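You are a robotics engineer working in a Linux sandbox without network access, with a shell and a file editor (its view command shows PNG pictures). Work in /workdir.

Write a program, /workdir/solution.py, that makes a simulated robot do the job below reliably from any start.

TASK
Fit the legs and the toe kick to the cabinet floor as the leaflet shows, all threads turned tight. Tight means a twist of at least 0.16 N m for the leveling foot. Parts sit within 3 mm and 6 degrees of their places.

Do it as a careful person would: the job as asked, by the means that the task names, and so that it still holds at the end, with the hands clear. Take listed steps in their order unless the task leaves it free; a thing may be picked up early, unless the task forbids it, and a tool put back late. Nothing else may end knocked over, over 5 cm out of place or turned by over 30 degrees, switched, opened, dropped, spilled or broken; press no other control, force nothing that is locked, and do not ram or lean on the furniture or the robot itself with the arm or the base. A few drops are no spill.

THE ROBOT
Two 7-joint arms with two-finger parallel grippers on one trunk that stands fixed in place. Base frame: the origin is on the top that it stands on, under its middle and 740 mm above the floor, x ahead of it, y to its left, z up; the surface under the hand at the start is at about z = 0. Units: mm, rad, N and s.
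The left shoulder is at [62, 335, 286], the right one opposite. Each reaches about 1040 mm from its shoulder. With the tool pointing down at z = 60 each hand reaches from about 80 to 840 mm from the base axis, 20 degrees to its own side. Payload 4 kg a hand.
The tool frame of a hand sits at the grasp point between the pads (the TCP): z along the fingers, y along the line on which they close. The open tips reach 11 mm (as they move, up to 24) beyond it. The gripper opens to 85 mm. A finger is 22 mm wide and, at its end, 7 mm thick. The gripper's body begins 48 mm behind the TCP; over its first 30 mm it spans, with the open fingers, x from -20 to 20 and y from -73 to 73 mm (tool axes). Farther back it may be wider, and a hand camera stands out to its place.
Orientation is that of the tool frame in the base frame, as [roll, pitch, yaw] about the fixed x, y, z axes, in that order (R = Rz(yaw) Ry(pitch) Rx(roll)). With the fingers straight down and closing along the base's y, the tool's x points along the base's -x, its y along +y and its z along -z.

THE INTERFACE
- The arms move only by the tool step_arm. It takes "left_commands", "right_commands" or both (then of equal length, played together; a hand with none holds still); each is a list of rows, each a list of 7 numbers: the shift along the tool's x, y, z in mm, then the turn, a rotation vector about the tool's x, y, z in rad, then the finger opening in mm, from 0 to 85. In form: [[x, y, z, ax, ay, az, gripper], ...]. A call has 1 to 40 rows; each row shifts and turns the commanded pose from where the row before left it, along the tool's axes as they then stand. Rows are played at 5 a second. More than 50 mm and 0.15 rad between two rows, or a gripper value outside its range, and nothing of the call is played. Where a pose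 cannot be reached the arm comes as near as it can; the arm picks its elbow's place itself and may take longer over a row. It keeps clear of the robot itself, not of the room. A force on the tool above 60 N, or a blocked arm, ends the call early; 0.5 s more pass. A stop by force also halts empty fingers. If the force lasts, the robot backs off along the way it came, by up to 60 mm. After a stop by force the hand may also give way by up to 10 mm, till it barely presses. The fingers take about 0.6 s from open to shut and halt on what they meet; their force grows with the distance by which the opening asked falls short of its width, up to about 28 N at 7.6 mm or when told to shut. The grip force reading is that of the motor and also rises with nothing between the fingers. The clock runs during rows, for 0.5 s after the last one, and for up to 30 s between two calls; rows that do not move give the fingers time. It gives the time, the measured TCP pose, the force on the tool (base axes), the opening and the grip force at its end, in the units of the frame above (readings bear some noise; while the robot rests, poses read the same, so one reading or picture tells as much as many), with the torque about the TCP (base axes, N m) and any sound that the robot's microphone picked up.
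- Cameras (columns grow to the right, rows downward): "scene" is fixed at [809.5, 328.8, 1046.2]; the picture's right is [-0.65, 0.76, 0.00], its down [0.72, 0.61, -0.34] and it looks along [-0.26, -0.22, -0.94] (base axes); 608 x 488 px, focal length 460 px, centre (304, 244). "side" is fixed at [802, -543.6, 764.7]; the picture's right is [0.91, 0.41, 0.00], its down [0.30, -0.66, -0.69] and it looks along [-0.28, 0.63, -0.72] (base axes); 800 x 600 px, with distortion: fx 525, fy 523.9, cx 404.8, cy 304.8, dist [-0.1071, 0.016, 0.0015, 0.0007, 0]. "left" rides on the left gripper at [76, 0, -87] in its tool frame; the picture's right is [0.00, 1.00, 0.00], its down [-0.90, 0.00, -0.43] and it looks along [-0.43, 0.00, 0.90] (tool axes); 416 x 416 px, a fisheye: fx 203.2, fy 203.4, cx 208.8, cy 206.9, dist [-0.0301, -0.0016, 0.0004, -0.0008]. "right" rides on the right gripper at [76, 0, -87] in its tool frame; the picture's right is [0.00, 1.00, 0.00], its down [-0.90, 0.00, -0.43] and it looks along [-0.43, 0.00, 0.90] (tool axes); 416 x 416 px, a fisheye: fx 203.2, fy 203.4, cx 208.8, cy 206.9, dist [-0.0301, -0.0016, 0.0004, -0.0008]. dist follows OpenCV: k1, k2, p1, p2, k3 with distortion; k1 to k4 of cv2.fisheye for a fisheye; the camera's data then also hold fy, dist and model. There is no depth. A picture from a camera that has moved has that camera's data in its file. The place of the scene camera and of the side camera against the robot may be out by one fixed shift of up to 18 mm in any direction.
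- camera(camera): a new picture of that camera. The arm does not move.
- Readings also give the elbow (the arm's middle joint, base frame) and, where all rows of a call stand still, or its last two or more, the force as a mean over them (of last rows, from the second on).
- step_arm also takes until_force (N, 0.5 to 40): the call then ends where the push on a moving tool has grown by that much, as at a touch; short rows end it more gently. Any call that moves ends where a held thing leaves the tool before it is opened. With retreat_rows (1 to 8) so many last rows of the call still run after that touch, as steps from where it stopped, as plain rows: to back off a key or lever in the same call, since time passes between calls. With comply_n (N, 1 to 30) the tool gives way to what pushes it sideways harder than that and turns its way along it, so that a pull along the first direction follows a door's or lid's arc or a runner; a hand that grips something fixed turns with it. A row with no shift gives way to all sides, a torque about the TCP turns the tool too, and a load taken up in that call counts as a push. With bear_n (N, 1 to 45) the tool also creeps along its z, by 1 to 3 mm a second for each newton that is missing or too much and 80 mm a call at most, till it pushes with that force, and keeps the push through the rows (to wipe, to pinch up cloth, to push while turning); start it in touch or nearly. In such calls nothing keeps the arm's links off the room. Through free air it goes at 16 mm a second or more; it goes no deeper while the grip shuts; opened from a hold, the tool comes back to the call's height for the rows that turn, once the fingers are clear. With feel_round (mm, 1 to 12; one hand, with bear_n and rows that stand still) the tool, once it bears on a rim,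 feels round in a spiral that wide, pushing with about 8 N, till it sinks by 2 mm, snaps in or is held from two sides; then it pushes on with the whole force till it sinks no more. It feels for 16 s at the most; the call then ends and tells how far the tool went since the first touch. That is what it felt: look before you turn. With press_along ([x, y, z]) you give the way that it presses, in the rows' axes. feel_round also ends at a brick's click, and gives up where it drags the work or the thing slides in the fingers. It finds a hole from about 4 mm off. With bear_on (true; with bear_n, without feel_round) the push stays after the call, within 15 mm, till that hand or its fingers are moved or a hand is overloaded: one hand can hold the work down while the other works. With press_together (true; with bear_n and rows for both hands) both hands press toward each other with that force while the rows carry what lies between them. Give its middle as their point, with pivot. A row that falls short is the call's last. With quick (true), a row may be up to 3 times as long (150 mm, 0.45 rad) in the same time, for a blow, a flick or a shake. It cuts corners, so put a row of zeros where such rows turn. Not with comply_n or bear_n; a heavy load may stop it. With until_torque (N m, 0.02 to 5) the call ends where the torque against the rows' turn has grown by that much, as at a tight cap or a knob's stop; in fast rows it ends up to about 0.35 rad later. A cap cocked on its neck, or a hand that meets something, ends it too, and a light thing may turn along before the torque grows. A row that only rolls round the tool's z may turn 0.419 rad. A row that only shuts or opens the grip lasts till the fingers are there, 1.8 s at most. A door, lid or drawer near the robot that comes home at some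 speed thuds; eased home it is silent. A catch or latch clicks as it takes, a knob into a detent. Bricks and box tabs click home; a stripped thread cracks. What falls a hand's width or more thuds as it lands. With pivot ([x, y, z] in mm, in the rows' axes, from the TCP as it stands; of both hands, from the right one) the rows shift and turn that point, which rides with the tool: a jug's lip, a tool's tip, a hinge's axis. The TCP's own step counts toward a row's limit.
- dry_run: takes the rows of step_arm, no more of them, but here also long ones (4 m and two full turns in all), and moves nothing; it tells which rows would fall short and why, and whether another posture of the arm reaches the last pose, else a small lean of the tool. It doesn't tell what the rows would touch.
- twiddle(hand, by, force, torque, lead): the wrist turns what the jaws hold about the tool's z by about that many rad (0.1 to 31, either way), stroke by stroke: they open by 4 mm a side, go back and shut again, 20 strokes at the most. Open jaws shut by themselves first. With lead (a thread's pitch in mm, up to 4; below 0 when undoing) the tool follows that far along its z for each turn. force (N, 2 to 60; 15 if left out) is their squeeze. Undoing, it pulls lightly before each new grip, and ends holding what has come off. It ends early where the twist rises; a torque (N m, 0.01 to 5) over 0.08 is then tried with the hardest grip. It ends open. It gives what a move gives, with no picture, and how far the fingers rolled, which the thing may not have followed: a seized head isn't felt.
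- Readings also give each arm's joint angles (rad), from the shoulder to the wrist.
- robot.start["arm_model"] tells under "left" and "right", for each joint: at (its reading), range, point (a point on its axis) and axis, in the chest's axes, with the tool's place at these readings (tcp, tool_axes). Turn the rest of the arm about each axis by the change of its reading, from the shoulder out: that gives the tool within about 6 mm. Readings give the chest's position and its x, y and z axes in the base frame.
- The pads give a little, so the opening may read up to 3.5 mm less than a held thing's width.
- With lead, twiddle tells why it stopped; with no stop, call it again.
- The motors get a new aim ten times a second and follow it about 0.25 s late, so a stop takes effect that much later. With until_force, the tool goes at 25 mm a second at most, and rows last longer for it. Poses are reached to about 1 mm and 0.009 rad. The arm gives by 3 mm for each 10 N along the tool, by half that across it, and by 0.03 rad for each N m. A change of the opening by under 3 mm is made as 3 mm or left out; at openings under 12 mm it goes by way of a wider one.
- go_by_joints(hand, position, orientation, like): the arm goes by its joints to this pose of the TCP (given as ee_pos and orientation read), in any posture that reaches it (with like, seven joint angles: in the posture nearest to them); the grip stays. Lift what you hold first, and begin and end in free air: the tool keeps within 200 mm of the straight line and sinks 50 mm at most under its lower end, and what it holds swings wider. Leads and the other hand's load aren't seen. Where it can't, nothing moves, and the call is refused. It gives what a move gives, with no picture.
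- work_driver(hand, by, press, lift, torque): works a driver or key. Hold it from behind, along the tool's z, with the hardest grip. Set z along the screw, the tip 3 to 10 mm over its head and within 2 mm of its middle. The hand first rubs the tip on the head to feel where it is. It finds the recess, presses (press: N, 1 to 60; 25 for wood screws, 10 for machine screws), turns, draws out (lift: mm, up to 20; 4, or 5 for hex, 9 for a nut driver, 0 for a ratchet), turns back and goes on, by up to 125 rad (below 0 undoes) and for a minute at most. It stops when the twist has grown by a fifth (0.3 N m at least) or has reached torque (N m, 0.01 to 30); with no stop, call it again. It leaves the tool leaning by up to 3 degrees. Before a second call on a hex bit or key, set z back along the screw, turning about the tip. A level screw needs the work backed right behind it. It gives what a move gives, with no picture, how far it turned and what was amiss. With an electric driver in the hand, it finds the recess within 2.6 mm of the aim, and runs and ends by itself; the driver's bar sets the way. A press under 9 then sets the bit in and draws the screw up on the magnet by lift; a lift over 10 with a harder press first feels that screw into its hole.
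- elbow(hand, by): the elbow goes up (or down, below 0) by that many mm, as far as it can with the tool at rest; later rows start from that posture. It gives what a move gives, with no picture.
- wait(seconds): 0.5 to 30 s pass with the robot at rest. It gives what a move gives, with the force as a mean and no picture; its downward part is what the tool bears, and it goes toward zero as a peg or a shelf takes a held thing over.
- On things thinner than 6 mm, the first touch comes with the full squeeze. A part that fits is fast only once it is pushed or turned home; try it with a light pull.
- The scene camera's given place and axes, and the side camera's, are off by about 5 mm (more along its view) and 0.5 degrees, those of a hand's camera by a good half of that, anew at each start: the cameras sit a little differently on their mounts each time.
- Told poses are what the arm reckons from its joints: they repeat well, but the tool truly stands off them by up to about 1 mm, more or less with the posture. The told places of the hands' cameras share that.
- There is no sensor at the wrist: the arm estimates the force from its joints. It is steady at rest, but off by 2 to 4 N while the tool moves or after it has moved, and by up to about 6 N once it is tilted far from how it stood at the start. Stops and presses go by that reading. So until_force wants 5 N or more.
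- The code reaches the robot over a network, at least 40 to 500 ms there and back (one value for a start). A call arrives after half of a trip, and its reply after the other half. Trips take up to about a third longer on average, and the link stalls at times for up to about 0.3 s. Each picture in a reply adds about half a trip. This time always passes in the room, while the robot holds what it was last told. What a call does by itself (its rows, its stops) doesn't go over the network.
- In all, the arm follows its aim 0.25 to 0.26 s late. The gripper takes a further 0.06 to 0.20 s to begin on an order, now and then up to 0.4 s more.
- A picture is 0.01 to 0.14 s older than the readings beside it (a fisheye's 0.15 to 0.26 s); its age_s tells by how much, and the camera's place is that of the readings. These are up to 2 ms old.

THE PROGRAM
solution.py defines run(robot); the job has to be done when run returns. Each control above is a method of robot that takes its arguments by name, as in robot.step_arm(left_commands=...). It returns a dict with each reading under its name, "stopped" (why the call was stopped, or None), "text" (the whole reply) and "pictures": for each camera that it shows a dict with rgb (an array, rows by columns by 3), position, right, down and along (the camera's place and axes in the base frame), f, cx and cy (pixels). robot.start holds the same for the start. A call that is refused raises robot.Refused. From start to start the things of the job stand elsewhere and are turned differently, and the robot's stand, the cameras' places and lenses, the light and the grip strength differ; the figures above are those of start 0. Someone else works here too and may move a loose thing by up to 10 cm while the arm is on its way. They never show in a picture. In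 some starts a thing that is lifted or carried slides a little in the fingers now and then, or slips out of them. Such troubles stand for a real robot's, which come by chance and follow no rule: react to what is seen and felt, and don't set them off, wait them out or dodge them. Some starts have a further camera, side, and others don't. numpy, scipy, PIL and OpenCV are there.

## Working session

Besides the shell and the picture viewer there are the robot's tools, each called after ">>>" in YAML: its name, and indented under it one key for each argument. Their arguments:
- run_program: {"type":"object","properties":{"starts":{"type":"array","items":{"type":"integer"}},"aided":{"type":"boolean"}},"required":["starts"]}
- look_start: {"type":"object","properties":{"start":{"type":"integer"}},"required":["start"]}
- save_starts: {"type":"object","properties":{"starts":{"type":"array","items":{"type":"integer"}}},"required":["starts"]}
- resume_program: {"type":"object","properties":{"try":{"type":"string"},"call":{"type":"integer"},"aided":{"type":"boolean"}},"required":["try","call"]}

Start 0 reads:
time: 0.0
left_ee_pos: [524.4, 442.7, 259.3]
left_orientation: [3.141, 0.0, -3.141]
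left_force: [0.0, 0.0, 0.0]
left_ft_torque: [0.0, 0.0, 0.0]
left_grip_width: 85.2
left_finger_force: 0.1
left_joint angles: [0.37, 0.579, 1.026, 1.475, -0.499, 1.368, -2.457]
left_elbow: [281.9, 253.0, 635.1]
right_ee_pos: [375.3, -29.7, 277.2]
right_orientation: [3.14, 0.002, -3.142]
right_force: [0.0, 0.0, 0.0]
right_ft_torque: [0.0, 0.0, 0.0]
right_grip_width: 85.2
right_finger_force: 0.1
right_joint angles: [0.682, 0.333, -0.105, 1.553, 0.037, 1.255, 2.349]
right_elbow: [169.9, -248.1, 684.0]
chest position: [-0.0, 0.1, 285.9]
chest axes: [[1.0, -0.0002, 0.0], [0.0002, 1.0, 0.0], [0.0, 0.0, 1.0]]
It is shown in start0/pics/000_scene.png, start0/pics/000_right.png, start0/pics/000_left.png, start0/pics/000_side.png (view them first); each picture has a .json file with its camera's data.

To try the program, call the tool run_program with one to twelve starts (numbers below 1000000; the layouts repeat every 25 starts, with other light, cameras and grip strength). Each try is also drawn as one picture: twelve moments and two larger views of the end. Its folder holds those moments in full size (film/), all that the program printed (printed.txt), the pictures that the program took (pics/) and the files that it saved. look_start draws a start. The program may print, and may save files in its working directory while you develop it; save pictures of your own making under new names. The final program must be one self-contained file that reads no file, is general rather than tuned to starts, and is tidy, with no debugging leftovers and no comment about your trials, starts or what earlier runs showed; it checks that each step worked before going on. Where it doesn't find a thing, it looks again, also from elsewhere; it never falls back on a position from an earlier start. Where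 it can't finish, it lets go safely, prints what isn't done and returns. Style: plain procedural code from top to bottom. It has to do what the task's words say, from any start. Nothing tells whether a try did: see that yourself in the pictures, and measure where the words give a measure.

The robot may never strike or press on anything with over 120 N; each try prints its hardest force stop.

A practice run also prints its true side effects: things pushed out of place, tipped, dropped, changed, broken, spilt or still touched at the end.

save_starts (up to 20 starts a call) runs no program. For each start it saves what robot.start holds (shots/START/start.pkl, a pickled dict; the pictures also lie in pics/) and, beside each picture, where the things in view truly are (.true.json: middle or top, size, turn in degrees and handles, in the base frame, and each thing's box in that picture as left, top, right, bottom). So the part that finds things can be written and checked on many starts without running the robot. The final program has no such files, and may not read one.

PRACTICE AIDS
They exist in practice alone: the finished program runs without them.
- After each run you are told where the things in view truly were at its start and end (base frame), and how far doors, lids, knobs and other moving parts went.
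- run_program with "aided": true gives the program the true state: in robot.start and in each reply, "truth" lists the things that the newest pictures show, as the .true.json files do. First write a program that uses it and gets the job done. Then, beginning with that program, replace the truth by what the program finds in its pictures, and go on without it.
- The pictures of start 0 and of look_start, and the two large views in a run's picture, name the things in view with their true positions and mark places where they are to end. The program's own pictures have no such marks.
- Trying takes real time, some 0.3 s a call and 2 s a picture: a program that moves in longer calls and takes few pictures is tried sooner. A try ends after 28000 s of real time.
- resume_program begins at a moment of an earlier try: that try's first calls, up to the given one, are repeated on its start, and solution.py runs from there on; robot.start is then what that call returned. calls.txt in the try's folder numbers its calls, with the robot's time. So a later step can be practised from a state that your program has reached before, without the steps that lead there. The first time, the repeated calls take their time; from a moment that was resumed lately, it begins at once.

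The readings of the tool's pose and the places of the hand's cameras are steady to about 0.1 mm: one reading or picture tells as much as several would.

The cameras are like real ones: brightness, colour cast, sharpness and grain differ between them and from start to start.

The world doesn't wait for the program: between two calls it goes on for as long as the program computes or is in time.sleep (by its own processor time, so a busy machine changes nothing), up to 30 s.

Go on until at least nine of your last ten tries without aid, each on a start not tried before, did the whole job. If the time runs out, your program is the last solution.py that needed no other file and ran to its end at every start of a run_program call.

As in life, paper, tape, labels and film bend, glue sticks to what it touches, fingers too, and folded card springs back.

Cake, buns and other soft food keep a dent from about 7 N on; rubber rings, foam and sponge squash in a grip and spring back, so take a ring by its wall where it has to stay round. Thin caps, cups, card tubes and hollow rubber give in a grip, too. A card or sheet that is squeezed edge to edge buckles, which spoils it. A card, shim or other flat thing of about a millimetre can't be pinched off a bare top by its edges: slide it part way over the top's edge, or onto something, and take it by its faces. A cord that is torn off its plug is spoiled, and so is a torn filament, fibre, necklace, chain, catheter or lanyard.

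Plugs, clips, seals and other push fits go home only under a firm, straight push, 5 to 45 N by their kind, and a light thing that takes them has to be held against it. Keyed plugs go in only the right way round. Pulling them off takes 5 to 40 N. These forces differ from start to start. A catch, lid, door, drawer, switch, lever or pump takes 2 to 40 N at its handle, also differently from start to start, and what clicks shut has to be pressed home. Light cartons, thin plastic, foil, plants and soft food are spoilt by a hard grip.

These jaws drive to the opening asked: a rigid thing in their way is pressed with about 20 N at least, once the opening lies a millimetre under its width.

```bash
cd /workdir; ls -laR . | head -60; cat start0/pics/*.json; nproc; free -g; python3 -V; pip list 2>/dev/null
```

```text
.:
total 16
drwxr-xr-x  4 agent agent 4096 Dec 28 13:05 .
drwxr-xr-x 22 root  root  4096 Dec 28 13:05 ..
drwxr-xr-x  2 agent agent 4096 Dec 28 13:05 pics
drwxr-xr-x  3 agent agent 4096 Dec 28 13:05 start0

./pics:
total 8
drwxr-xr-x 2 agent agent 4096 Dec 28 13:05 .
drwxr-xr-x 4 agent agent 4096 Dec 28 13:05 ..

./start0:
total 12
drwxr-xr-x 3 agent agent 4096 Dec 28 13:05 .
drwxr-xr-x 4 agent agent 4096 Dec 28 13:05 ..
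drwxr-xr-x 2 agent agent 4096 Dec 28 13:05 pics

./start0/pics:
total 1612
drwxr-xr-x 2 agent agent   4096 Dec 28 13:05 .
drwxr-xr-x 3 agent agent   4096 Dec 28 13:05 ..
-rw-r--r-- 1 agent agent    271 Jan  1  1970 000_left.json
-rw-r--r-- 1 agent agent 221460 Jan  1  1970 000_left.png
-rw-r--r-- 1 agent agent    267 Jan  1  1970 000_right.json
-rw-r--r-- 1 agent agent 257261 Jan  1  1970 000_right.png
-rw-r--r-- 1 agent agent    196 Jan  1  1970 000_scene.json
-rw-r--r-- 1 agent agent 463124 Jan  1  1970 000_scene.png
-rw-r--r-- 1 agent agent    272 Jan  1  1970 000_side.json
-rw-r--r-- 1 agent agent 675821 Jan  1  1970 000_side.png
{"position": [449.1, 442.1, 346.1], "right": [0.0008, 1.0, -0.0008], "down": [0.9023, -0.0004, 0.4309], "along": [0.4309, -0.001, -0.9023], "f": 203.2, "cx": 208.8, "cy": 206.9, "fy": 203.4, "dist": [-0.0301, -0.0016, 0.0004, -0.0008], "model": "fisheye", "age_s": 0.206}{"position": [298.2, -30.0, 361.9], "right": [0.0007, 1.0, 0.0008], "down": [0.9024, -0.001, 0.431], "along": [0.431, 0.0004, -0.9024], "f": 203.2, "cx": 208.8, "cy": 206.9, "fy": 203.4, "dist": [-0.0301, -0.0016, 0.0004, -0.0008], "model": "fisheye", "age_s": 0.238}{"position": [809.5, 328.8, 1046.2], "right": [-0.6451, 0.7641, 0.0], "down": [0.7186, 0.6067, -0.3399], "along": [-0.2597, -0.2193, -0.9405], "f": 459.8, "cx": 304.0, "cy": 244.0, "age_s": 0.116}{"position": [802.0, -543.6, 764.7], "right": [0.9119, 0.4104, 0.0], "down": [0.2974, -0.6607, -0.6892], "along": [-0.2829, 0.6285, -0.7246], "f": 525.0, "cx": 404.8, "cy": 304.8, "fy": 523.9, "dist": [-0.1071, 0.016, 0.0015, 0.0007, 0], "model": "radial", "age_s": 0.111}2
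               total        used        free      shared  buff/cache   available
Mem:               3           0           3           0           0           3
Swap:              0           0           0
Python 3.13.15
```

View /workdir/start0/pics/000_scene.png

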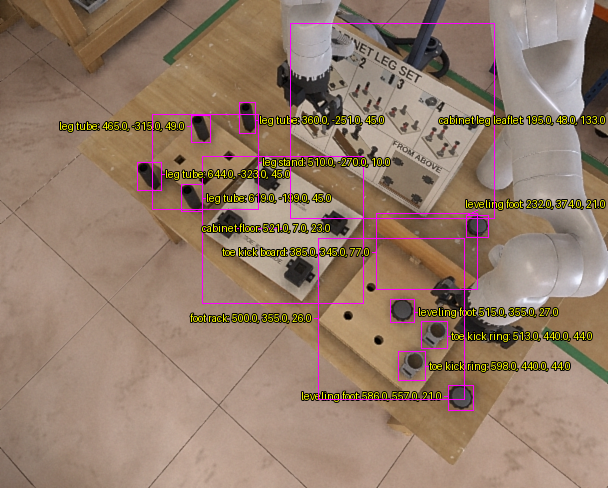

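View /workdir/start0/pics/000_side.png

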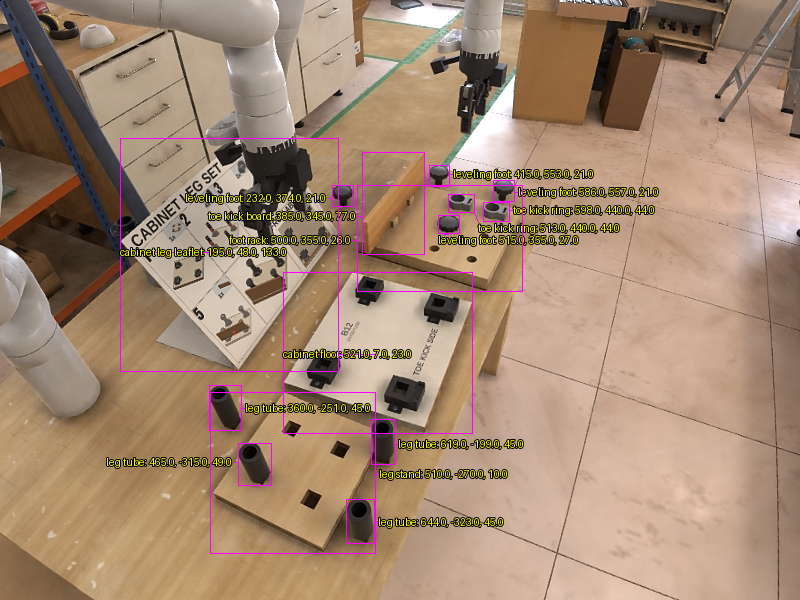

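View /workdir/start0/pics/000_left.png

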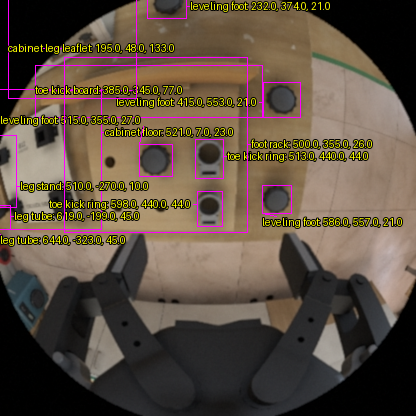

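View /workdir/start0/pics/000_right.png

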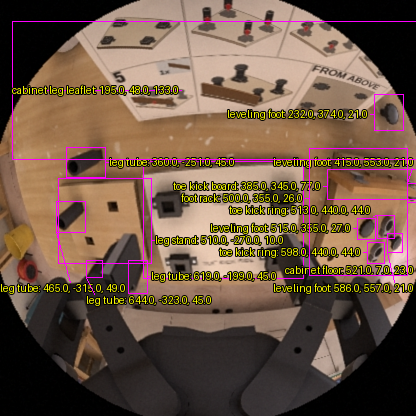

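>>> save_starts:
  starts: [0,1,2,3,4,5,6,7,8,9,10,11]

```text
shots/0: start.pkl, pics/000_scene.true.json, pics/000_right.true.json, pics/000_left.true.json, pics/000_side.true.json
shots/1: start.pkl, pics/000_scene.true.json, pics/000_right.true.json, pics/000_left.true.json, pics/000_side.true.json
shots/2: start.pkl, pics/000_scene.true.json, pics/000_right.true.json, pics/000_left.true.json, pics/000_side.true.json
shots/3: start.pkl, pics/000_scene.true.json, pics/000_right.true.json, pics/000_left.true.json, pics/000_side.true.json
shots/4: start.pkl, pics/000_scene.true.json, pics/000_right.true.json, pics/000_left.true.json, pics/000_side.true.json
shots/5: start.pkl, pics/000_scene.true.json, pics/000_right.true.json, pics/000_left.true.json, pics/000_side.true.json
shots/6: start.pkl, pics/000_scene.true.json, pics/000_right.true.json, pics/000_left.true.json, pics/000_side.true.json
shots/7: start.pkl, pics/000_scene.true.json, pics/000_right.true.json, pics/000_left.true.json, pics/000_side.true.json
shots/8: start.pkl, pics/000_scene.true.json, pics/000_right.true.json, pics/000_left.true.json, pics/000_side.true.json
shots/9: start.pkl, pics/000_scene.true.json, pics/000_right.true.json, pics/000_left.true.json, pics/000_side.true.json
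shots/10: start.pkl, pics/000_scene.true.json, pics/000_right.true.json, pics/000_left.true.json, pics/000_side.true.json
shots/11: start.pkl, pics/000_scene.true.json, pics/000_right.true.json, pics/000_left.true.json, pics/000_side.true.json
```

```bash
cd /workdir; ls -R shots/0 shots/1; cat shots/0/pics/000_scene.true.json; echo; python3 -c "
import pickle
s=pickle.load(open('shots/0/start.pkl','rb'))
for k,v in s.items():
    if k=='pictures':
        for c,p in v.items(): print(c,{a:(b if a!='rgb' else b.shape) for a,b in p.items()})
    else: print(k,':',v)
"; python3 -c "import cv2,scipy,numpy;print(cv2.__version__,scipy.__version__,numpy.__version__)"
```

```text
shots/0:
pics
start.pkl

shots/0/pics:
000_left.json
000_left.png
000_left.true.json
000_right.json
000_right.png
000_right.true.json
000_scene.json
000_scene.png
000_scene.true.json
000_side.json
000_side.png
000_side.true.json

shots/1:
pics
start.pkl

shots/1/pics:
000_left.json
000_left.png
000_left.true.json
000_right.json
000_right.png
000_right.true.json
000_scene.json
000_scene.png
000_scene.true.json
000_side.json
000_side.png
000_side.true.json
{"time_s": 0.0, "things": [{"name": "cabinet floor", "centre": [521.0, 7.0, 23.0], "size": [300.0, 260.0, 46.0], "yaw": 94.0, "tilt": 0, "foot_top_z": [0.0, 46.0], "box": [202, 156, 363, 303]}, {"name": "leg tube", "centre": [360.0, -251.0, 45.0], "size": [32.0, 32.0, 90.0], "yaw": 4.0, "tilt": 0, "foot_top_z": [0.0, 90.0], "box": [239, 102, 255, 133]}, {"name": "leg tube", "centre": [619.0, -199.0, 45.0], "size": [32.0, 32.0, 90.0], "yaw": 101.0, "tilt": 0, "foot_top_z": [0.0, 90.0], "box": [181, 184, 202, 211]}, {"name": "leg tube", "centre": [465.0, -315.0, 49.0], "size": [32.0, 32.0, 90.0], "yaw": 90.0, "tilt": 0, "foot_top_z": [4.0, 94.0], "box":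 [191, 115, 210, 142]}, {"name": "leg tube", "centre": [644.0, -323.0, 45.0], "size": [32.0, 32.0, 90.0], "yaw": -86.0, "tilt": 0, "foot_top_z": [0.0, 90.0], "box": [137, 162, 161, 190]}, {"name": "toe kick ring", "centre": [598.0, 440.0, 44.0], "size": [41.0, 56.0, 20.0], "yaw": 90.0, "tilt": 0, "foot_top_z": [34.0, 54.0], "box": [398, 351, 425, 380]}, {"name": "toe kick ring", "centre": [513.0, 440.0, 44.0], "size": [41.0, 56.0, 20.0], "yaw": 90.0, "tilt": 0, "foot_top_z": [34.0, 54.0], "box": [421, 321, 447, 348]}, {"name": "toe kick board", "centre": [385.0, 345.0, 77.0], "size": [300.0, 22.0, 85.0], "yaw": 90.0, "tilt": 0, "foot_top_z": [34.0, 119.0], "box": [376, 213, 477, 289]}, {"name": "leveling foot", "centre": [586.0, 557.0, 21.0], "size": [48.0, 48.0, 42.0], "yaw": -37.0, "tilt": 0, "foot_top_z": [0.0, 42.0], "box": [448, 385, 473, 410]}, {"name": "leveling foot", "centre": [232.0, 374.0, 21.0], "size": [48.0, 48.0, 42.0], "yaw": 169.0, "tilt": 0, "foot_top_z": [0.0, 42.0], "box": [466, 215, 488, 237]}, {"name": "leveling foot", "centre": [415.0, 553.0, 21.0], "size": [48.0, 48.0, 42.0], "yaw": -152.0, "tilt": 0, "foot_top_z": [0.0, 42.0]}, {"name": "leveling foot", "centre": [515.0, 355.0, 27.0], "size": [48.0, 48.0, 42.0], "yaw": 90.0, "tilt": 0, "foot_top_z": [6.0, 48.0], "box": [390, 299, 414, 322]}, {"name": "foot rack", "centre": [500.0, 355.0, 26.0], "size": [260.0, 300.0, 52.0], "yaw": 90.0, "tilt": 0, "foot_top_z": [0.0, 52.0], "box": [318, 238, 464, 399]}, {"name": "cabinet leg leaflet", "centre": [195.0, 48.0, 133.0], "size": [420.0, 193.0, 265.0], "yaw": 93.0, "tilt": 0, "foot_top_z": [0.0, 265.0], "box": [290, 23, 494, 218]}, {"name": "leg stand", "centre": [510.0, -270.0, 10.0], "size": [200.0, 190.0, 20.0], "yaw": 90.0, "tilt": 0, "foot_top_z":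 [0.0, 20.0], "box": [152, 114, 258, 209]}]}
stopped : None
text : time: 0.0
left_ee_pos: [524.4, 442.7, 259.3]
left_orientation: [3.141, 0.0, -3.141]
left_force: [0.0, 0.0, 0.0]
left_ft_torque: [0.0, 0.0, 0.0]
left_grip_width: 85.2
left_finger_force: 0.1
left_joint angles: [0.37, 0.579, 1.026, 1.475, -0.499, 1.368, -2.457]
left_elbow: [281.9, 253.0, 635.1]
right_ee_pos: [375.3, -29.7, 277.2]
right_orientation: [3.14, 0.002, -3.142]
right_force: [0.0, 0.0, 0.0]
right_ft_torque: [0.0, 0.0, 0.0]
right_grip_width: 85.2
right_finger_force: 0.1
right_joint angles: [0.682, 0.333, -0.105, 1.553, 0.037, 1.255, 2.349]
right_elbow: [169.9, -248.1, 684.0]
chest position: [-0.0, 0.1, 285.9]
chest axes: [[1.0, -0.0002, 0.0], [0.0002, 1.0, 0.0], [0.0, 0.0, 1.0]]
time : 0.0
left_ee_pos : [524.4, 442.7, 259.3]
left_orientation : [3.141, 0.0, -3.141]
left_force : [0.0, 0.0, 0.0]
left_ft_torque : [0.0, 0.0, 0.0]
left_grip_width : 85.2
left_finger_force : 0.1
left_joint angles : [0.37, 0.579, 1.026, 1.475, -0.499, 1.368, -2.457]
left_elbow : [281.9, 253.0, 635.1]
right_ee_pos : [375.3, -29.7, 277.2]
right_orientation : [3.14, 0.002, -3.142]
right_force : [0.0, 0.0, 0.0]
right_ft_torque : [0.0, 0.0, 0.0]
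right_grip_width : 85.2
right_finger_force : 0.1
right_joint angles : [0.682, 0.333, -0.105, 1.553, 0.037, 1.255, 2.349]
right_elbow : [169.9, -248.1, 684.0]
chest position : [-0.0, 0.1, 285.9]
chest axes : [[1.0, -0.0002, 0.0], [0.0002, 1.0, 0.0], [0.0, 0.0, 1.0]]
scene {'position': array([ 809.5,  328.8, 1046.2]), 'right': array([-0.6451,  0.7641,  0.    ]), 'down': array([ 0.7186,  0.6067, -0.3399]), 'along': array([-0.2597, -0.2193, -0.9405]), 'f': 459.8, 'cx': 304.0, 'cy': 244.0, 'age_s': 0.116, 'rgb': (488, 608, 3)}
right {'position': array([298.2, -30. , 361.9]), 'right': array([7.e-04, 1.e+00, 8.e-04]), 'down': array([ 0.9024, -0.001 ,  0.431 ]), 'along': array([ 4.310e-01,  4.000e-04, -9.024e-01]), 'f': 203.2, 'cx': 208.8, 'cy': 206.9, 'fy': 203.4, 'dist': array([-0.0301, -0.0016,  0.0004, -0.0008]), 'model': 'fisheye', 'age_s': 0.238, 'rgb': (416, 416, 3)}
left {'position': array([449.1, 442.1, 346.1]), 'right': array([ 8.e-04,  1.e+00, -8.e-04]), 'down': array([ 9.023e-01, -4.000e-04,  4.309e-01]), 'along': array([ 0.4309, -0.001 , -0.9023]), 'f': 203.2, 'cx': 208.8, 'cy': 206.9, 'fy': 203.4, 'dist': array([-0.0301, -0.0016,  0.0004, -0.0008]), 'model': 'fisheye', 'age_s': 0.206, 'rgb': (416, 416, 3)}
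side {'position': array([ 802. , -543.6,  764.7]), 'right': array([0.9119, 0.4104, 0.    ]), 'down': array([ 0.2974, -0.6607, -0.6892]), 'along': array([-0.2829,  0.6285, -0.7246]), 'f': 525.0, 'cx': 404.8, 'cy': 304.8, 'fy': 523.9, 'dist': array([-0.1071,  0.016 ,  0.0015,  0.0007,  0.    ]), 'model': 'radial', 'age_s': 0.111, 'rgb': (600, 800, 3)}
arm_model : {'left': {'at': [0.36949, 0.57893, 1.02625, 1.47411, -0.49847, 1.36764, -2.45777], 'range': [[-3.05433, 3.05433], [-2.19911, 2.19911], [-3.05433, 3.05433], [0.03491, 2.53073], [-3.05433, 3.05433], [-2.04204, 2.04204], [-3.05433, 3.05433]], 'point': [[60.0, 330.0, -128.3], [61.9, 335.0, 0.0], [171.6, 299.4, 176.1], [282.0, 253.1, 349.3], [443.3, 377.4, 304.3], [523.8, 442.8, 283.0], [524.0, 442.6, 115.5]], 'axis': [[0.0, 0.0, -1.0], [0.3612, 0.9325, 0.0], [0.5102, -0.1976, 0.8371], [-0.4805, 0.7417, 0.4679], [0.7593, 0.6189, -0.2013], [-0.6319, 0.7751, -0.0004], [0.0006, -0.0001, -1.0]], 'slides': [False, False, False, False, False, False, False], 'tcp': [524.1, 442.6, -26.5], 'tool_axes': [[-1.0, -0.0002, -0.0006], [-0.0002, 1.0, -0.0001], [0.0006, -0.0001, -1.0]]}, 'right': {'at': [0.6819, 0.33336, -0.10489, 1.55369, 0.03595, 1.25454, 2.34939], 'range': [[-3.05433, 3.05433], [-2.19911, 2.19911], [-3.05433, 3.05433], [0.03491, 2.53073], [-3.05433, 3.05433], [-2.04204, 2.04204], [-3.05433, 3.05433]], 'point': [[60.0, -330.0, -128.3], [63.4, -334.2, 0.0], [120.9, -295.7, 198.8], [169.8, -247.8, 397.8], [304.5, -102.2, 333.6], [375.2, -30.4, 300.9], [375.3, -30.0, 133.4]], 'axis': [[0.0, 0.0, 1.0], [-0.6302, 0.7764, 0.0], [-0.2541, -0.2062, -0.9449], [-0.7036, 0.7098, 0.0343], [-0.6679, -0.677, 0.3092], [-0.7118, 0.7024, 0.0001], [-0.0012, -0.0014, 1.0]], 'slides': [False, False, False, False, False, False, False], 'tcp':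 [375.4, -29.8, -8.6], 'tool_axes': [[-1.0, 0.0001, -0.0012], [0.0001, 1.0, 0.0014], [0.0012, 0.0014, -1.0]]}}
4.12.0 1.16.1 2.3.5
```

View /workdir/shots/0/pics/000_side.png

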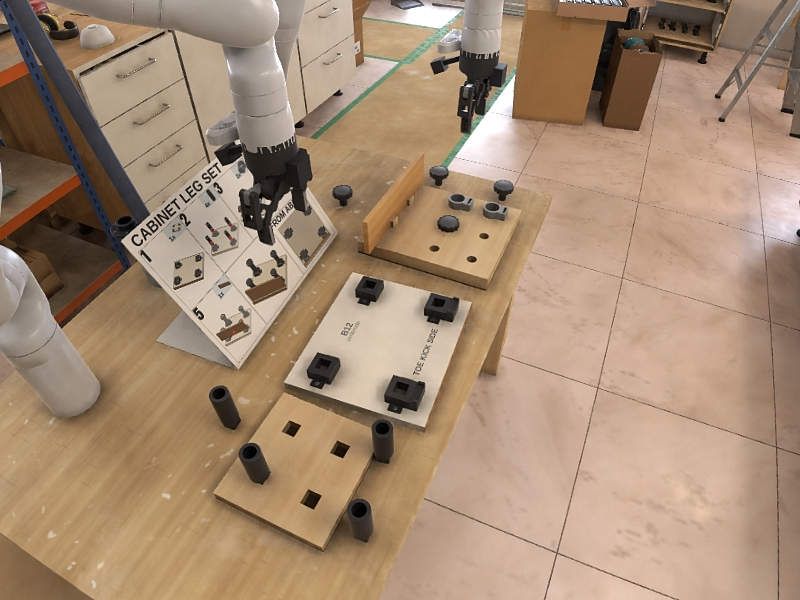

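```bash
cd /workdir; cat > lst.py <<'E'
import json,sys,pickle,glob
for s in map(int,sys.argv[1:]):
    st=pickle.load(open(f'shots/{s}/start.pkl','rb'))
    print('---',s,list(st['pictures']),st['left_ee_pos'],st['right_ee_pos'],st['chest position'],st['left_orientation'],st['right_orientation'], st['pictures']['scene']['position'],st['pictures']['scene']['rgb'].shape,st['pictures']['left']['rgb'].shape,st['pictures']['left']['f'])
    t=json.load(open(f'shots/{s}/pics/000_scene.true.json'))
    for o in t['things']:
        print('  ',o['name'],o['centre'],o['size'],o['yaw'],o['tilt'],{k:v for k,v in o.items() if k not in('name','centre','size','yaw','tilt','box','foot_top_z')})
E
python3 lst.py 1 2 3 4 5 6 7 8 9 10 11
python3 -c "
import cv2,numpy as np
ims=[cv2.resize(cv2.imread(f'shots/{s}/pics/000_scene.png'),(608,488)) for s in range(12)]
cv2.imwrite('m_scene.png',np.vstack([np.hstack(ims[i*3:i*3+3]) for i in range(4)]))
"
```

```text
--- 1 ['scene', 'right', 'left', 'side'] [481.0, 252.7, 252.7] [452.1, -84.5, 319.3] [-0.0, 0.1, 285.8] [3.141, 0.0, 3.142] [3.142, 0.0, 3.142] [ 732.8 -135.7 1084.2] (488, 608, 3) (416, 416, 3) 203.2
   cabinet floor [495.0, -43.0, 23.0] [300.0, 260.0, 46.0] 91.0 0 {}
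   leg tube [649.0, -337.0, 45.0] [32.0, 32.0, 90.0] 153.0 0 {}
   leg tube [676.0, -230.0, 45.0] [32.0, 32.0, 90.0] -59.0 0 {}
   leg tube [465.0, -365.0, 49.0] [32.0, 32.0, 90.0] 90.0 0 {}
   leg tube [329.0, -394.0, 16.0] [32.0, 32.0, 90.0] 96.0 90 {}
   toe kick ring [598.0, 390.0, 44.0] [41.0, 56.0, 20.0] 90.0 0 {}
   toe kick ring [513.0, 390.0, 44.0] [41.0, 56.0, 20.0] 90.0 0 {}
   toe kick board [385.0, 295.0, 77.0] [300.0, 22.0, 85.0] 90.0 0 {}
   leveling foot [661.0, 210.0, 26.0] [48.0, 48.0, 42.0] -167.0 4 {}
   leveling foot [527.0, 470.0, 21.0] [48.0, 48.0, 42.0] -2.0 0 {}
   leveling foot [320.0, 247.0, 18.0] [48.0, 48.0, 42.0] 73.0 62 {}
   leveling foot [515.0, 305.0, 27.0] [48.0, 48.0, 42.0] 90.0 0 {}
   foot rack [500.0, 305.0, 26.0] [260.0, 300.0, 52.0] 90.0 0 {}
   cabinet leg leaflet [203.0, -50.0, 133.0] [420.0, 193.0, 265.0] 89.0 0 {}
   leg stand [510.0, -320.0, 10.0] [200.0, 190.0, 20.0] 90.0 0 {}
--- 2 ['scene', 'right', 'left', 'side'] [429.1, 334.5, 309.0] [375.6, -23.0, 350.5] [-0.2, -0.1, 285.9] [-3.142, 0.003, -3.14] [-3.141, 0.0, 3.141] [ 542.5   23.5 1149. ] (488, 608, 3) (416, 416, 3) 203.2
   cabinet floor [462.0, 11.0, 23.0] [300.0, 260.0, 46.0] 91.0 0 {}
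   leg tube [211.0, -316.0, 45.0] [32.0, 32.0, 90.0] -72.0 0 {}
   leg tube [617.0, -249.0, 45.0] [32.0, 32.0, 90.0] -176.0 0 {}
   leg tube [420.0, -302.0, 49.0] [32.0, 32.0, 90.0] 90.0 0 {}
   leg tube [354.0, -396.0, 45.0] [32.0, 32.0, 90.0] 11.0 0 {}
   toe kick ring [548.0, 440.0, 44.0] [41.0, 56.0, 20.0] 90.0 0 {}
   toe kick ring [463.0, 440.0, 44.0] [41.0, 56.0, 20.0] 90.0 0 {}
   toe kick board [335.0, 345.0, 77.0] [300.0, 22.0, 85.0] 90.0 0 {}
   leveling foot [233.0, 347.0, 21.0] [48.0, 48.0, 42.0] 81.0 0 {}
   leveling foot [483.0, 526.0, 21.0] [48.0, 48.0, 42.0] -3.0 0 {}
   leveling foot [583.0, 568.0, 21.0] [48.0, 48.0, 42.0] -86.0 0 {}
   leveling foot [465.0, 355.0, 27.0] [48.0, 48.0, 42.0] 90.0 0 {}
   foot rack [450.0, 355.0, 26.0] [260.0, 300.0, 52.0] 90.0 0 {}
   cabinet leg leaflet [181.0, -8.0, 133.0] [420.0, 193.0, 265.0] 86.0 0 {}
   leg stand [464.0, -257.0, 10.0] [200.0, 190.0, 20.0] 90.0 0 {}
--- 3 ['scene', 'right', 'left', 'side'] [405.4, 217.6, 317.6] [442.1, -125.4, 283.0] [0.1, 0.1, 285.8] [-3.141, 0.0, -3.141] [-3.142, 0.0, -3.142] [ 493.2 -252.2 1099.3] (488, 608, 3) (416, 416, 3) 203.2
   cabinet floor [519.0, -45.0, 23.0] [300.0, 260.0, 46.0] 90.0 0 {}
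   leg tube [355.0, -313.0, 45.0] [32.0, 32.0, 90.0] -60.0 0 {}
   leg tube [653.0, -328.0, 45.0] [32.0, 32.0, 90.0] -78.0 0 {}
   leg tube [465.0, -365.0, 49.0] [32.0, 32.0, 90.0] 90.0 0 {}
   leg tube [604.0, -487.0, 45.0] [32.0, 32.0, 90.0] 141.0 0 {}
   toe kick ring [597.0, 390.0, 44.0] [41.0, 56.0, 20.0] 90.0 0 {}
   toe kick ring [512.0, 390.0, 44.0] [41.0, 56.0, 20.0] 90.0 0 {}
   toe kick board [385.0, 295.0, 77.0] [300.0, 22.0, 85.0] 90.0 0 {}
   leveling foot [307.0, 337.0, 24.0] [48.0, 48.0, 42.0] 83.0 90 {}
   leveling foot [600.0, 305.0, 27.0] [48.0, 48.0, 42.0] 90.0 0 {}
   leveling foot [218.0, 272.0, 21.0] [48.0, 48.0, 42.0] -136.0 0 {}
   leveling foot [515.0, 305.0, 27.0] [48.0, 48.0, 42.0] 90.0 0 {}
   cabinet leg leaflet [205.0, -36.0, 133.0] [420.0, 193.0, 265.0] 92.0 0 {}
   foot rack [500.0, 305.0, 26.0] [260.0, 300.0, 52.0] 90.0 0 {}
   leg stand [510.0, -320.0, 10.0] [200.0, 190.0, 20.0] 90.0 0 {}
--- 4 ['scene', 'right', 'left', 'side'] [423.8, 178.0, 305.9] [448.3, -103.8, 310.8] [-0.1, -0.0, 285.7] [3.14, 0.0, 3.141] [3.141, 0.002, 3.14] [ 877.4   64.  1121.8] (488, 608, 3) (416, 416, 3) 203.2
   cabinet floor [527.0, -32.0, 23.0] [300.0, 260.0, 46.0] 90.0 0 {}
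   leg tube [495.0, -544.0, 45.0] [32.0, 32.0, 90.0] 83.0 0 {}
   leg tube [641.0, -238.0, 45.0] [32.0, 32.0, 90.0] -26.0 0 {}
   leg tube [465.0, -365.0, 49.0] [32.0, 32.0, 90.0] 90.0 0 {}
   leg tube [400.0, -378.0, 45.0] [32.0, 32.0, 90.0] -170.0 0 {}
   toe kick ring [598.0, 390.0, 44.0] [41.0, 56.0, 20.0] 90.0 0 {}
   toe kick ring [513.0, 390.0, 44.0] [41.0, 56.0, 20.0] 90.0 0 {}
   toe kick board [385.0, 295.0, 77.0] [300.0, 22.0, 85.0] 90.0 0 {}
   leveling foot [662.0, 185.0, 26.0] [48.0, 48.0, 42.0] -2.0 7 {}
   leveling foot [662.0, 272.0, 26.0] [48.0, 48.0, 42.0] -162.0 5 {}
   leveling foot [263.0, 334.0, 21.0] [48.0, 48.0, 42.0] -2.0 0 {}
   leveling foot [515.0, 305.0, 27.0] [48.0, 48.0, 42.0] 90.0 0 {}
   foot rack [500.0, 305.0, 26.0] [260.0, 300.0, 52.0] 90.0 0 {}
   cabinet leg leaflet [200.0, 10.0, 133.0] [420.0, 193.0, 265.0] 87.0 0 {}
   leg stand [510.0, -320.0, 10.0] [200.0, 190.0, 20.0] 90.0 0 {}
--- 5 ['scene', 'right', 'left', 'side'] [422.4, 180.5, 351.1] [444.9, -116.6, 273.4] [0.0, -0.2, 285.9] [-3.14, 0.0, 3.14] [3.14, 0.0, -3.141] [ 548.3 -139.7 1123.2] (488, 608, 3) (416, 416, 3) 203.2
   cabinet floor [508.0, -39.0, 23.0] [300.0, 260.0, 46.0] 89.0 0 {}
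   leg tube [270.0, -301.0, 45.0] [32.0, 32.0, 90.0] -79.0 0 {}
   leg tube [658.0, -361.0, 45.0] [32.0, 32.0, 90.0] 139.0 0 {}
   leg tube [465.0, -365.0, 49.0] [32.0, 32.0, 90.0] 90.0 0 {}
   leg tube [538.0, -482.0, 45.0] [32.0, 32.0, 90.0] 16.0 0 {}
   toe kick ring [597.0, 390.0, 44.0] [41.0, 56.0, 20.0] 90.0 0 {}
   toe kick ring [512.0, 390.0, 44.0] [41.0, 56.0, 20.0] 90.0 0 {}
   toe kick board [385.0, 295.0, 77.0] [300.0, 22.0, 85.0] 90.0 0 {}
   leveling foot [292.0, 275.0, 21.0] [48.0, 48.0, 42.0] -82.0 0 {}
   leveling foot [600.0, 305.0, 27.0] [48.0, 48.0, 42.0] 90.0 0 {}
   leveling foot [515.0, 220.0, 27.0] [48.0, 48.0, 42.0] 90.0 0 {}
   leveling foot [515.0, 305.0, 27.0] [48.0, 48.0, 42.0] 90.0 0 {}
   cabinet leg leaflet [189.0, -5.0, 133.0] [420.0, 193.0, 265.0] 96.0 0 {}
   leg stand [510.0, -320.0, 10.0] [200.0, 190.0, 20.0] 90.0 0 {}
   foot rack [500.0, 305.0, 26.0] [260.0, 300.0, 52.0] 90.0 0 {}
--- 6 ['scene', 'right', 'left', 'side'] [525.5, 330.8, 268.1] [449.1, -98.1, 310.6] [-0.1, -0.1, 285.7] [-3.142, 0.0, 3.141] [-3.142, 0.0, 3.14] [1011.3  176.6 1414.8] (488, 608, 3) (416, 416, 3) 203.2
   cabinet floor [465.0, 14.0, 23.0] [300.0, 260.0, 46.0] 96.0 0 {}
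   leg tube [555.0, -437.0, 45.0] [32.0, 32.0, 90.0] 68.0 0 {}
   leg tube [611.0, -257.0, 45.0] [32.0, 32.0, 90.0] 23.0 0 {}
   leg tube [415.0, -315.0, 49.0] [32.0, 32.0, 90.0] 90.0 0 {}
   leg tube [295.0, -276.0, 45.0] [32.0, 32.0, 90.0] 104.0 0 {}
   toe kick ring [548.0, 440.0, 44.0] [41.0, 56.0, 20.0] 90.0 0 {}
   toe kick ring [463.0, 440.0, 44.0] [41.0, 56.0, 20.0] 90.0 0 {}
   toe kick board [335.0, 345.0, 77.0] [300.0, 22.0, 85.0] 90.0 0 {}
   leveling foot [550.0, 270.0, 27.0] [48.0, 48.0, 42.0] 90.0 0 {}
   leveling foot [550.0, 355.0, 27.0] [48.0, 48.0, 42.0] 90.0 0 {}
   leveling foot [458.0, 521.0, 21.0] [48.0, 48.0, 42.0] -131.0 0 {}
   leveling foot [465.0, 355.0, 27.0] [48.0, 48.0, 42.0] 90.0 0 {}
   foot rack [450.0, 355.0, 26.0] [260.0, 300.0, 52.0] 90.0 0 {}
   leg stand [460.0, -270.0, 10.0] [200.0, 190.0, 20.0] 90.0 0 {}
   cabinet leg leaflet [173.0, 49.0, 133.0] [420.0, 193.0, 265.0] 91.0 0 {}
--- 7 ['scene', 'right', 'left', 'side'] [377.7, 262.4, 326.6] [435.6, -146.9, 339.6] [0.2, 0.1, 285.8] [3.141, 0.0, -3.142] [3.142, 0.0, 3.141] [ 805.6   37.3 1074.7] (488, 608, 3) (416, 416, 3) 203.2
   cabinet floor [504.0, -25.0, 23.0] [300.0, 260.0, 46.0] 90.0 0 {}
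   leg tube [339.0, -237.0, 45.0] [32.0, 32.0, 90.0] 99.0 0 {}
   leg tube [644.0, -263.0, 45.0] [32.0, 32.0, 90.0] 54.0 0 {}
   leg tube [465.0, -365.0, 49.0] [32.0, 32.0, 90.0] 90.0 0 {}
   leg tube [678.0, -55.0, 45.0] [32.0, 32.0, 90.0] 114.0 0 {}
   toe kick ring [598.0, 390.0, 44.0] [41.0, 56.0, 20.0] 90.0 0 {}
   toe kick ring [513.0, 390.0, 44.0] [41.0, 56.0, 20.0] 90.0 0 {}
   toe kick board [385.0, 295.0, 77.0] [300.0, 22.0, 85.0] 90.0 0 {}
   leveling foot [600.0, 220.0, 27.0] [48.0, 48.0, 42.0] 90.0 0 {}
   leveling foot [600.0, 305.0, 27.0] [48.0, 48.0, 42.0] 90.0 0 {}
   leveling foot [563.0, 509.0, 21.0] [48.0, 48.0, 42.0] 60.0 0 {}
   leveling foot [515.0, 305.0, 27.0] [48.0, 48.0, 42.0] 90.0 0 {}
   foot rack [500.0, 305.0, 26.0] [260.0, 300.0, 52.0] 90.0 0 {}
   cabinet leg leaflet [193.0, -22.0, 133.0] [420.0, 193.0, 265.0] 88.0 0 {}
   leg stand [510.0, -320.0, 10.0] [200.0, 190.0, 20.0] 90.0 0 {}
--- 8 ['scene', 'right', 'left', 'side'] [478.0, 257.9, 261.6] [441.9, -128.5, 290.2] [0.1, -0.1, 285.7] [3.142, -0.003, -3.14] [-3.14, 0.0, -3.141] [ 803.1 -168.1 1157.6] (488, 608, 3) (416, 416, 3) 203.2
   cabinet floor [484.0, -28.0, 23.0] [300.0, 260.0, 46.0] 91.0 0 {}
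   leg tube [355.0, -386.0, 45.0] [32.0, 32.0, 90.0] -56.0 0 {}
   leg tube [648.0, -242.0, 45.0] [32.0, 32.0, 90.0] 169.0 0 {}
   leg tube [465.0, -365.0, 49.0] [32.0, 32.0, 90.0] 90.0 0 {}
   leg tube [587.0, -488.0, 45.0] [32.0, 32.0, 90.0] 99.0 0 {}
   toe kick ring [597.0, 390.0, 44.0] [41.0, 56.0, 20.0] 90.0 0 {}
   toe kick ring [512.0, 390.0, 44.0] [41.0, 56.0, 20.0] 90.0 0 {}
   toe kick board [385.0, 295.0, 77.0] [300.0, 22.0, 85.0] 90.0 0 {}
   leveling foot [430.0, 519.0, 21.0] [48.0, 48.0, 42.0] -20.0 0 {}
   leveling foot [663.0, 326.0, 25.0] [48.0, 48.0, 42.0] 18.0 9 {}
   leveling foot [289.0, 275.0, 21.0] [48.0, 48.0, 42.0] 112.0 0 {}
   leveling foot [515.0, 305.0, 27.0] [48.0, 48.0, 42.0] 90.0 0 {}
   foot rack [500.0, 305.0, 26.0] [260.0, 300.0, 52.0] 90.0 0 {}
   cabinet leg leaflet [207.0, -30.0, 133.0] [420.0, 193.0, 265.0] 92.0 0 {}
   leg stand [510.0, -320.0, 10.0] [200.0, 190.0, 20.0] 90.0 0 {}
--- 9 ['scene', 'right', 'left', 'side'] [429.0, 403.8, 309.3] [458.1, -39.8, 262.0] [-0.1, 0.0, 285.9] [3.141, 0.001, 3.14] [3.141, 0.0, -3.141] [ 735.7 -128.9 1065.2] (488, 608, 3) (416, 416, 3) 203.2
   cabinet floor [510.0, 30.0, 23.0] [300.0, 260.0, 46.0] 90.0 0 {}
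   leg tube [482.0, -151.0, 45.0] [32.0, 32.0, 90.0] -174.0 0 {}
   leg tube [555.0, -225.0, 49.0] [32.0, 32.0, 90.0] 90.0 0 {}
   leg tube [465.0, -315.0, 49.0] [32.0, 32.0, 90.0] 90.0 0 {}
   leg tube [650.0, -195.0, 45.0] [32.0, 32.0, 90.0] 61.0 0 {}
   toe kick ring [597.0, 440.0, 44.0] [41.0, 56.0, 20.0] 90.0 0 {}
   toe kick ring [512.0, 440.0, 44.0] [41.0, 56.0, 20.0] 90.0 0 {}
   toe kick board [385.0, 345.0, 77.0] [300.0, 22.0, 85.0] 90.0 0 {}
   leveling foot [600.0, 270.0, 27.0] [48.0, 48.0, 42.0] 90.0 0 {}
   leveling foot [565.0, 555.0, 21.0] [48.0, 48.0, 42.0] 158.0 0 {}
   leveling foot [515.0, 270.0, 27.0] [48.0, 48.0, 42.0] 90.0 0 {}
   leveling foot [515.0, 355.0, 27.0] [48.0, 48.0, 42.0] 90.0 0 {}
   foot rack [500.0, 355.0, 26.0] [260.0, 300.0, 52.0] 90.0 0 {}
   cabinet leg leaflet [206.0, -7.0, 133.0] [420.0, 193.0, 265.0] 84.0 0 {}
   leg stand [510.0, -270.0, 10.0] [200.0, 190.0, 20.0] 90.0 0 {}
--- 10 ['scene', 'right', 'left', 'side'] [436.5, 324.2, 249.6] [446.5, -109.3, 293.4] [0.0, -0.1, 285.9] [3.142, 0.0, 3.142] [-3.142, 0.0, -3.142] [ 971.7  104.3 1102.6] (488, 608, 3) (416, 416, 3) 203.2
   cabinet floor [510.0, -20.0, 23.0] [300.0, 260.0, 46.0] 90.0 0 {}
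   leg tube [431.0, -204.0, 45.0] [32.0, 32.0, 90.0] 84.0 0 {}
   leg tube [500.0, -458.0, 45.0] [32.0, 32.0, 90.0] -61.0 0 {}
   leg tube [465.0, -365.0, 49.0] [32.0, 32.0, 90.0] 90.0 0 {}
   leg tube [534.0, -203.0, 45.0] [32.0, 32.0, 90.0] -111.0 0 {}
   toe kick ring [598.0, 390.0, 44.0] [41.0, 56.0, 20.0] 90.0 0 {}
   toe kick ring [513.0, 390.0, 44.0] [41.0, 56.0, 20.0] 90.0 0 {}
   toe kick board [385.0, 295.0, 77.0] [300.0, 22.0, 85.0] 90.0 0 {}
   leveling foot [661.0, 278.0, 26.0] [48.0, 48.0, 42.0] 77.0 4 {}
   leveling foot [628.0, 479.0, 21.0] [48.0, 48.0, 42.0] -88.0 0 {}
   leveling foot [485.0, 484.0, 21.0] [48.0, 48.0, 42.0] -104.0 0 {}
   leveling foot [515.0, 305.0, 27.0] [48.0, 48.0, 42.0] 90.0 0 {}
   foot rack [500.0, 305.0, 26.0] [260.0, 300.0, 52.0] 90.0 0 {}
   cabinet leg leaflet [217.0, -29.0, 133.0] [420.0, 193.0, 265.0] 94.0 0 {}
   leg stand [510.0, -320.0, 10.0] [200.0, 190.0, 20.0] 90.0 0 {}
--- 11 ['scene', 'right', 'left', 'side'] [475.3, 263.3, 322.2] [442.2, -124.3, 337.7] [0.1, -0.1, 285.9] [3.141, 0.002, 3.14] [-3.14, 0.002, -3.137] [ 906.5 -133.3 1342.6] (488, 608, 3) (416, 416, 3) 203.2
   cabinet floor [437.0, -34.0, 23.0] [300.0, 260.0, 46.0] 92.0 0 {}
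   leg tube [605.0, -277.0, 45.0] [32.0, 32.0, 90.0] 32.0 0 {}
   leg tube [627.0, -133.0, 45.0] [32.0, 32.0, 90.0] 91.0 0 {}
   leg tube [415.0, -365.0, 49.0] [32.0, 32.0, 90.0] 90.0 0 {}
   leg tube [323.0, -376.0, 45.0] [32.0, 32.0, 90.0] 105.0 0 {}
   toe kick ring [548.0, 390.0, 44.0] [41.0, 56.0, 20.0] 90.0 0 {}
   toe kick ring [463.0, 390.0, 44.0] [41.0, 56.0, 20.0] 90.0 0 {}
   toe kick board [335.0, 295.0, 77.0] [300.0, 22.0, 85.0] 90.0 0 {}
   leveling foot [207.0, 271.0, 21.0] [48.0, 48.0, 42.0] 158.0 0 {}
   leveling foot [550.0, 305.0, 27.0] [48.0, 48.0, 42.0] 90.0 0 {}
   leveling foot [465.0, 220.0, 27.0] [48.0, 48.0, 42.0] 90.0 0 {}
   leveling foot [465.0, 305.0, 27.0] [48.0, 48.0, 42.0] 90.0 0 {}
   foot rack [450.0, 305.0, 26.0] [260.0, 300.0, 52.0] 90.0 0 {}
   leg stand [460.0, -320.0, 10.0] [200.0, 190.0, 20.0] 90.0 0 {}
   cabinet leg leaflet [165.0, -23.0, 133.0] [420.0, 193.0, 265.0] 90.0 0 {}
```

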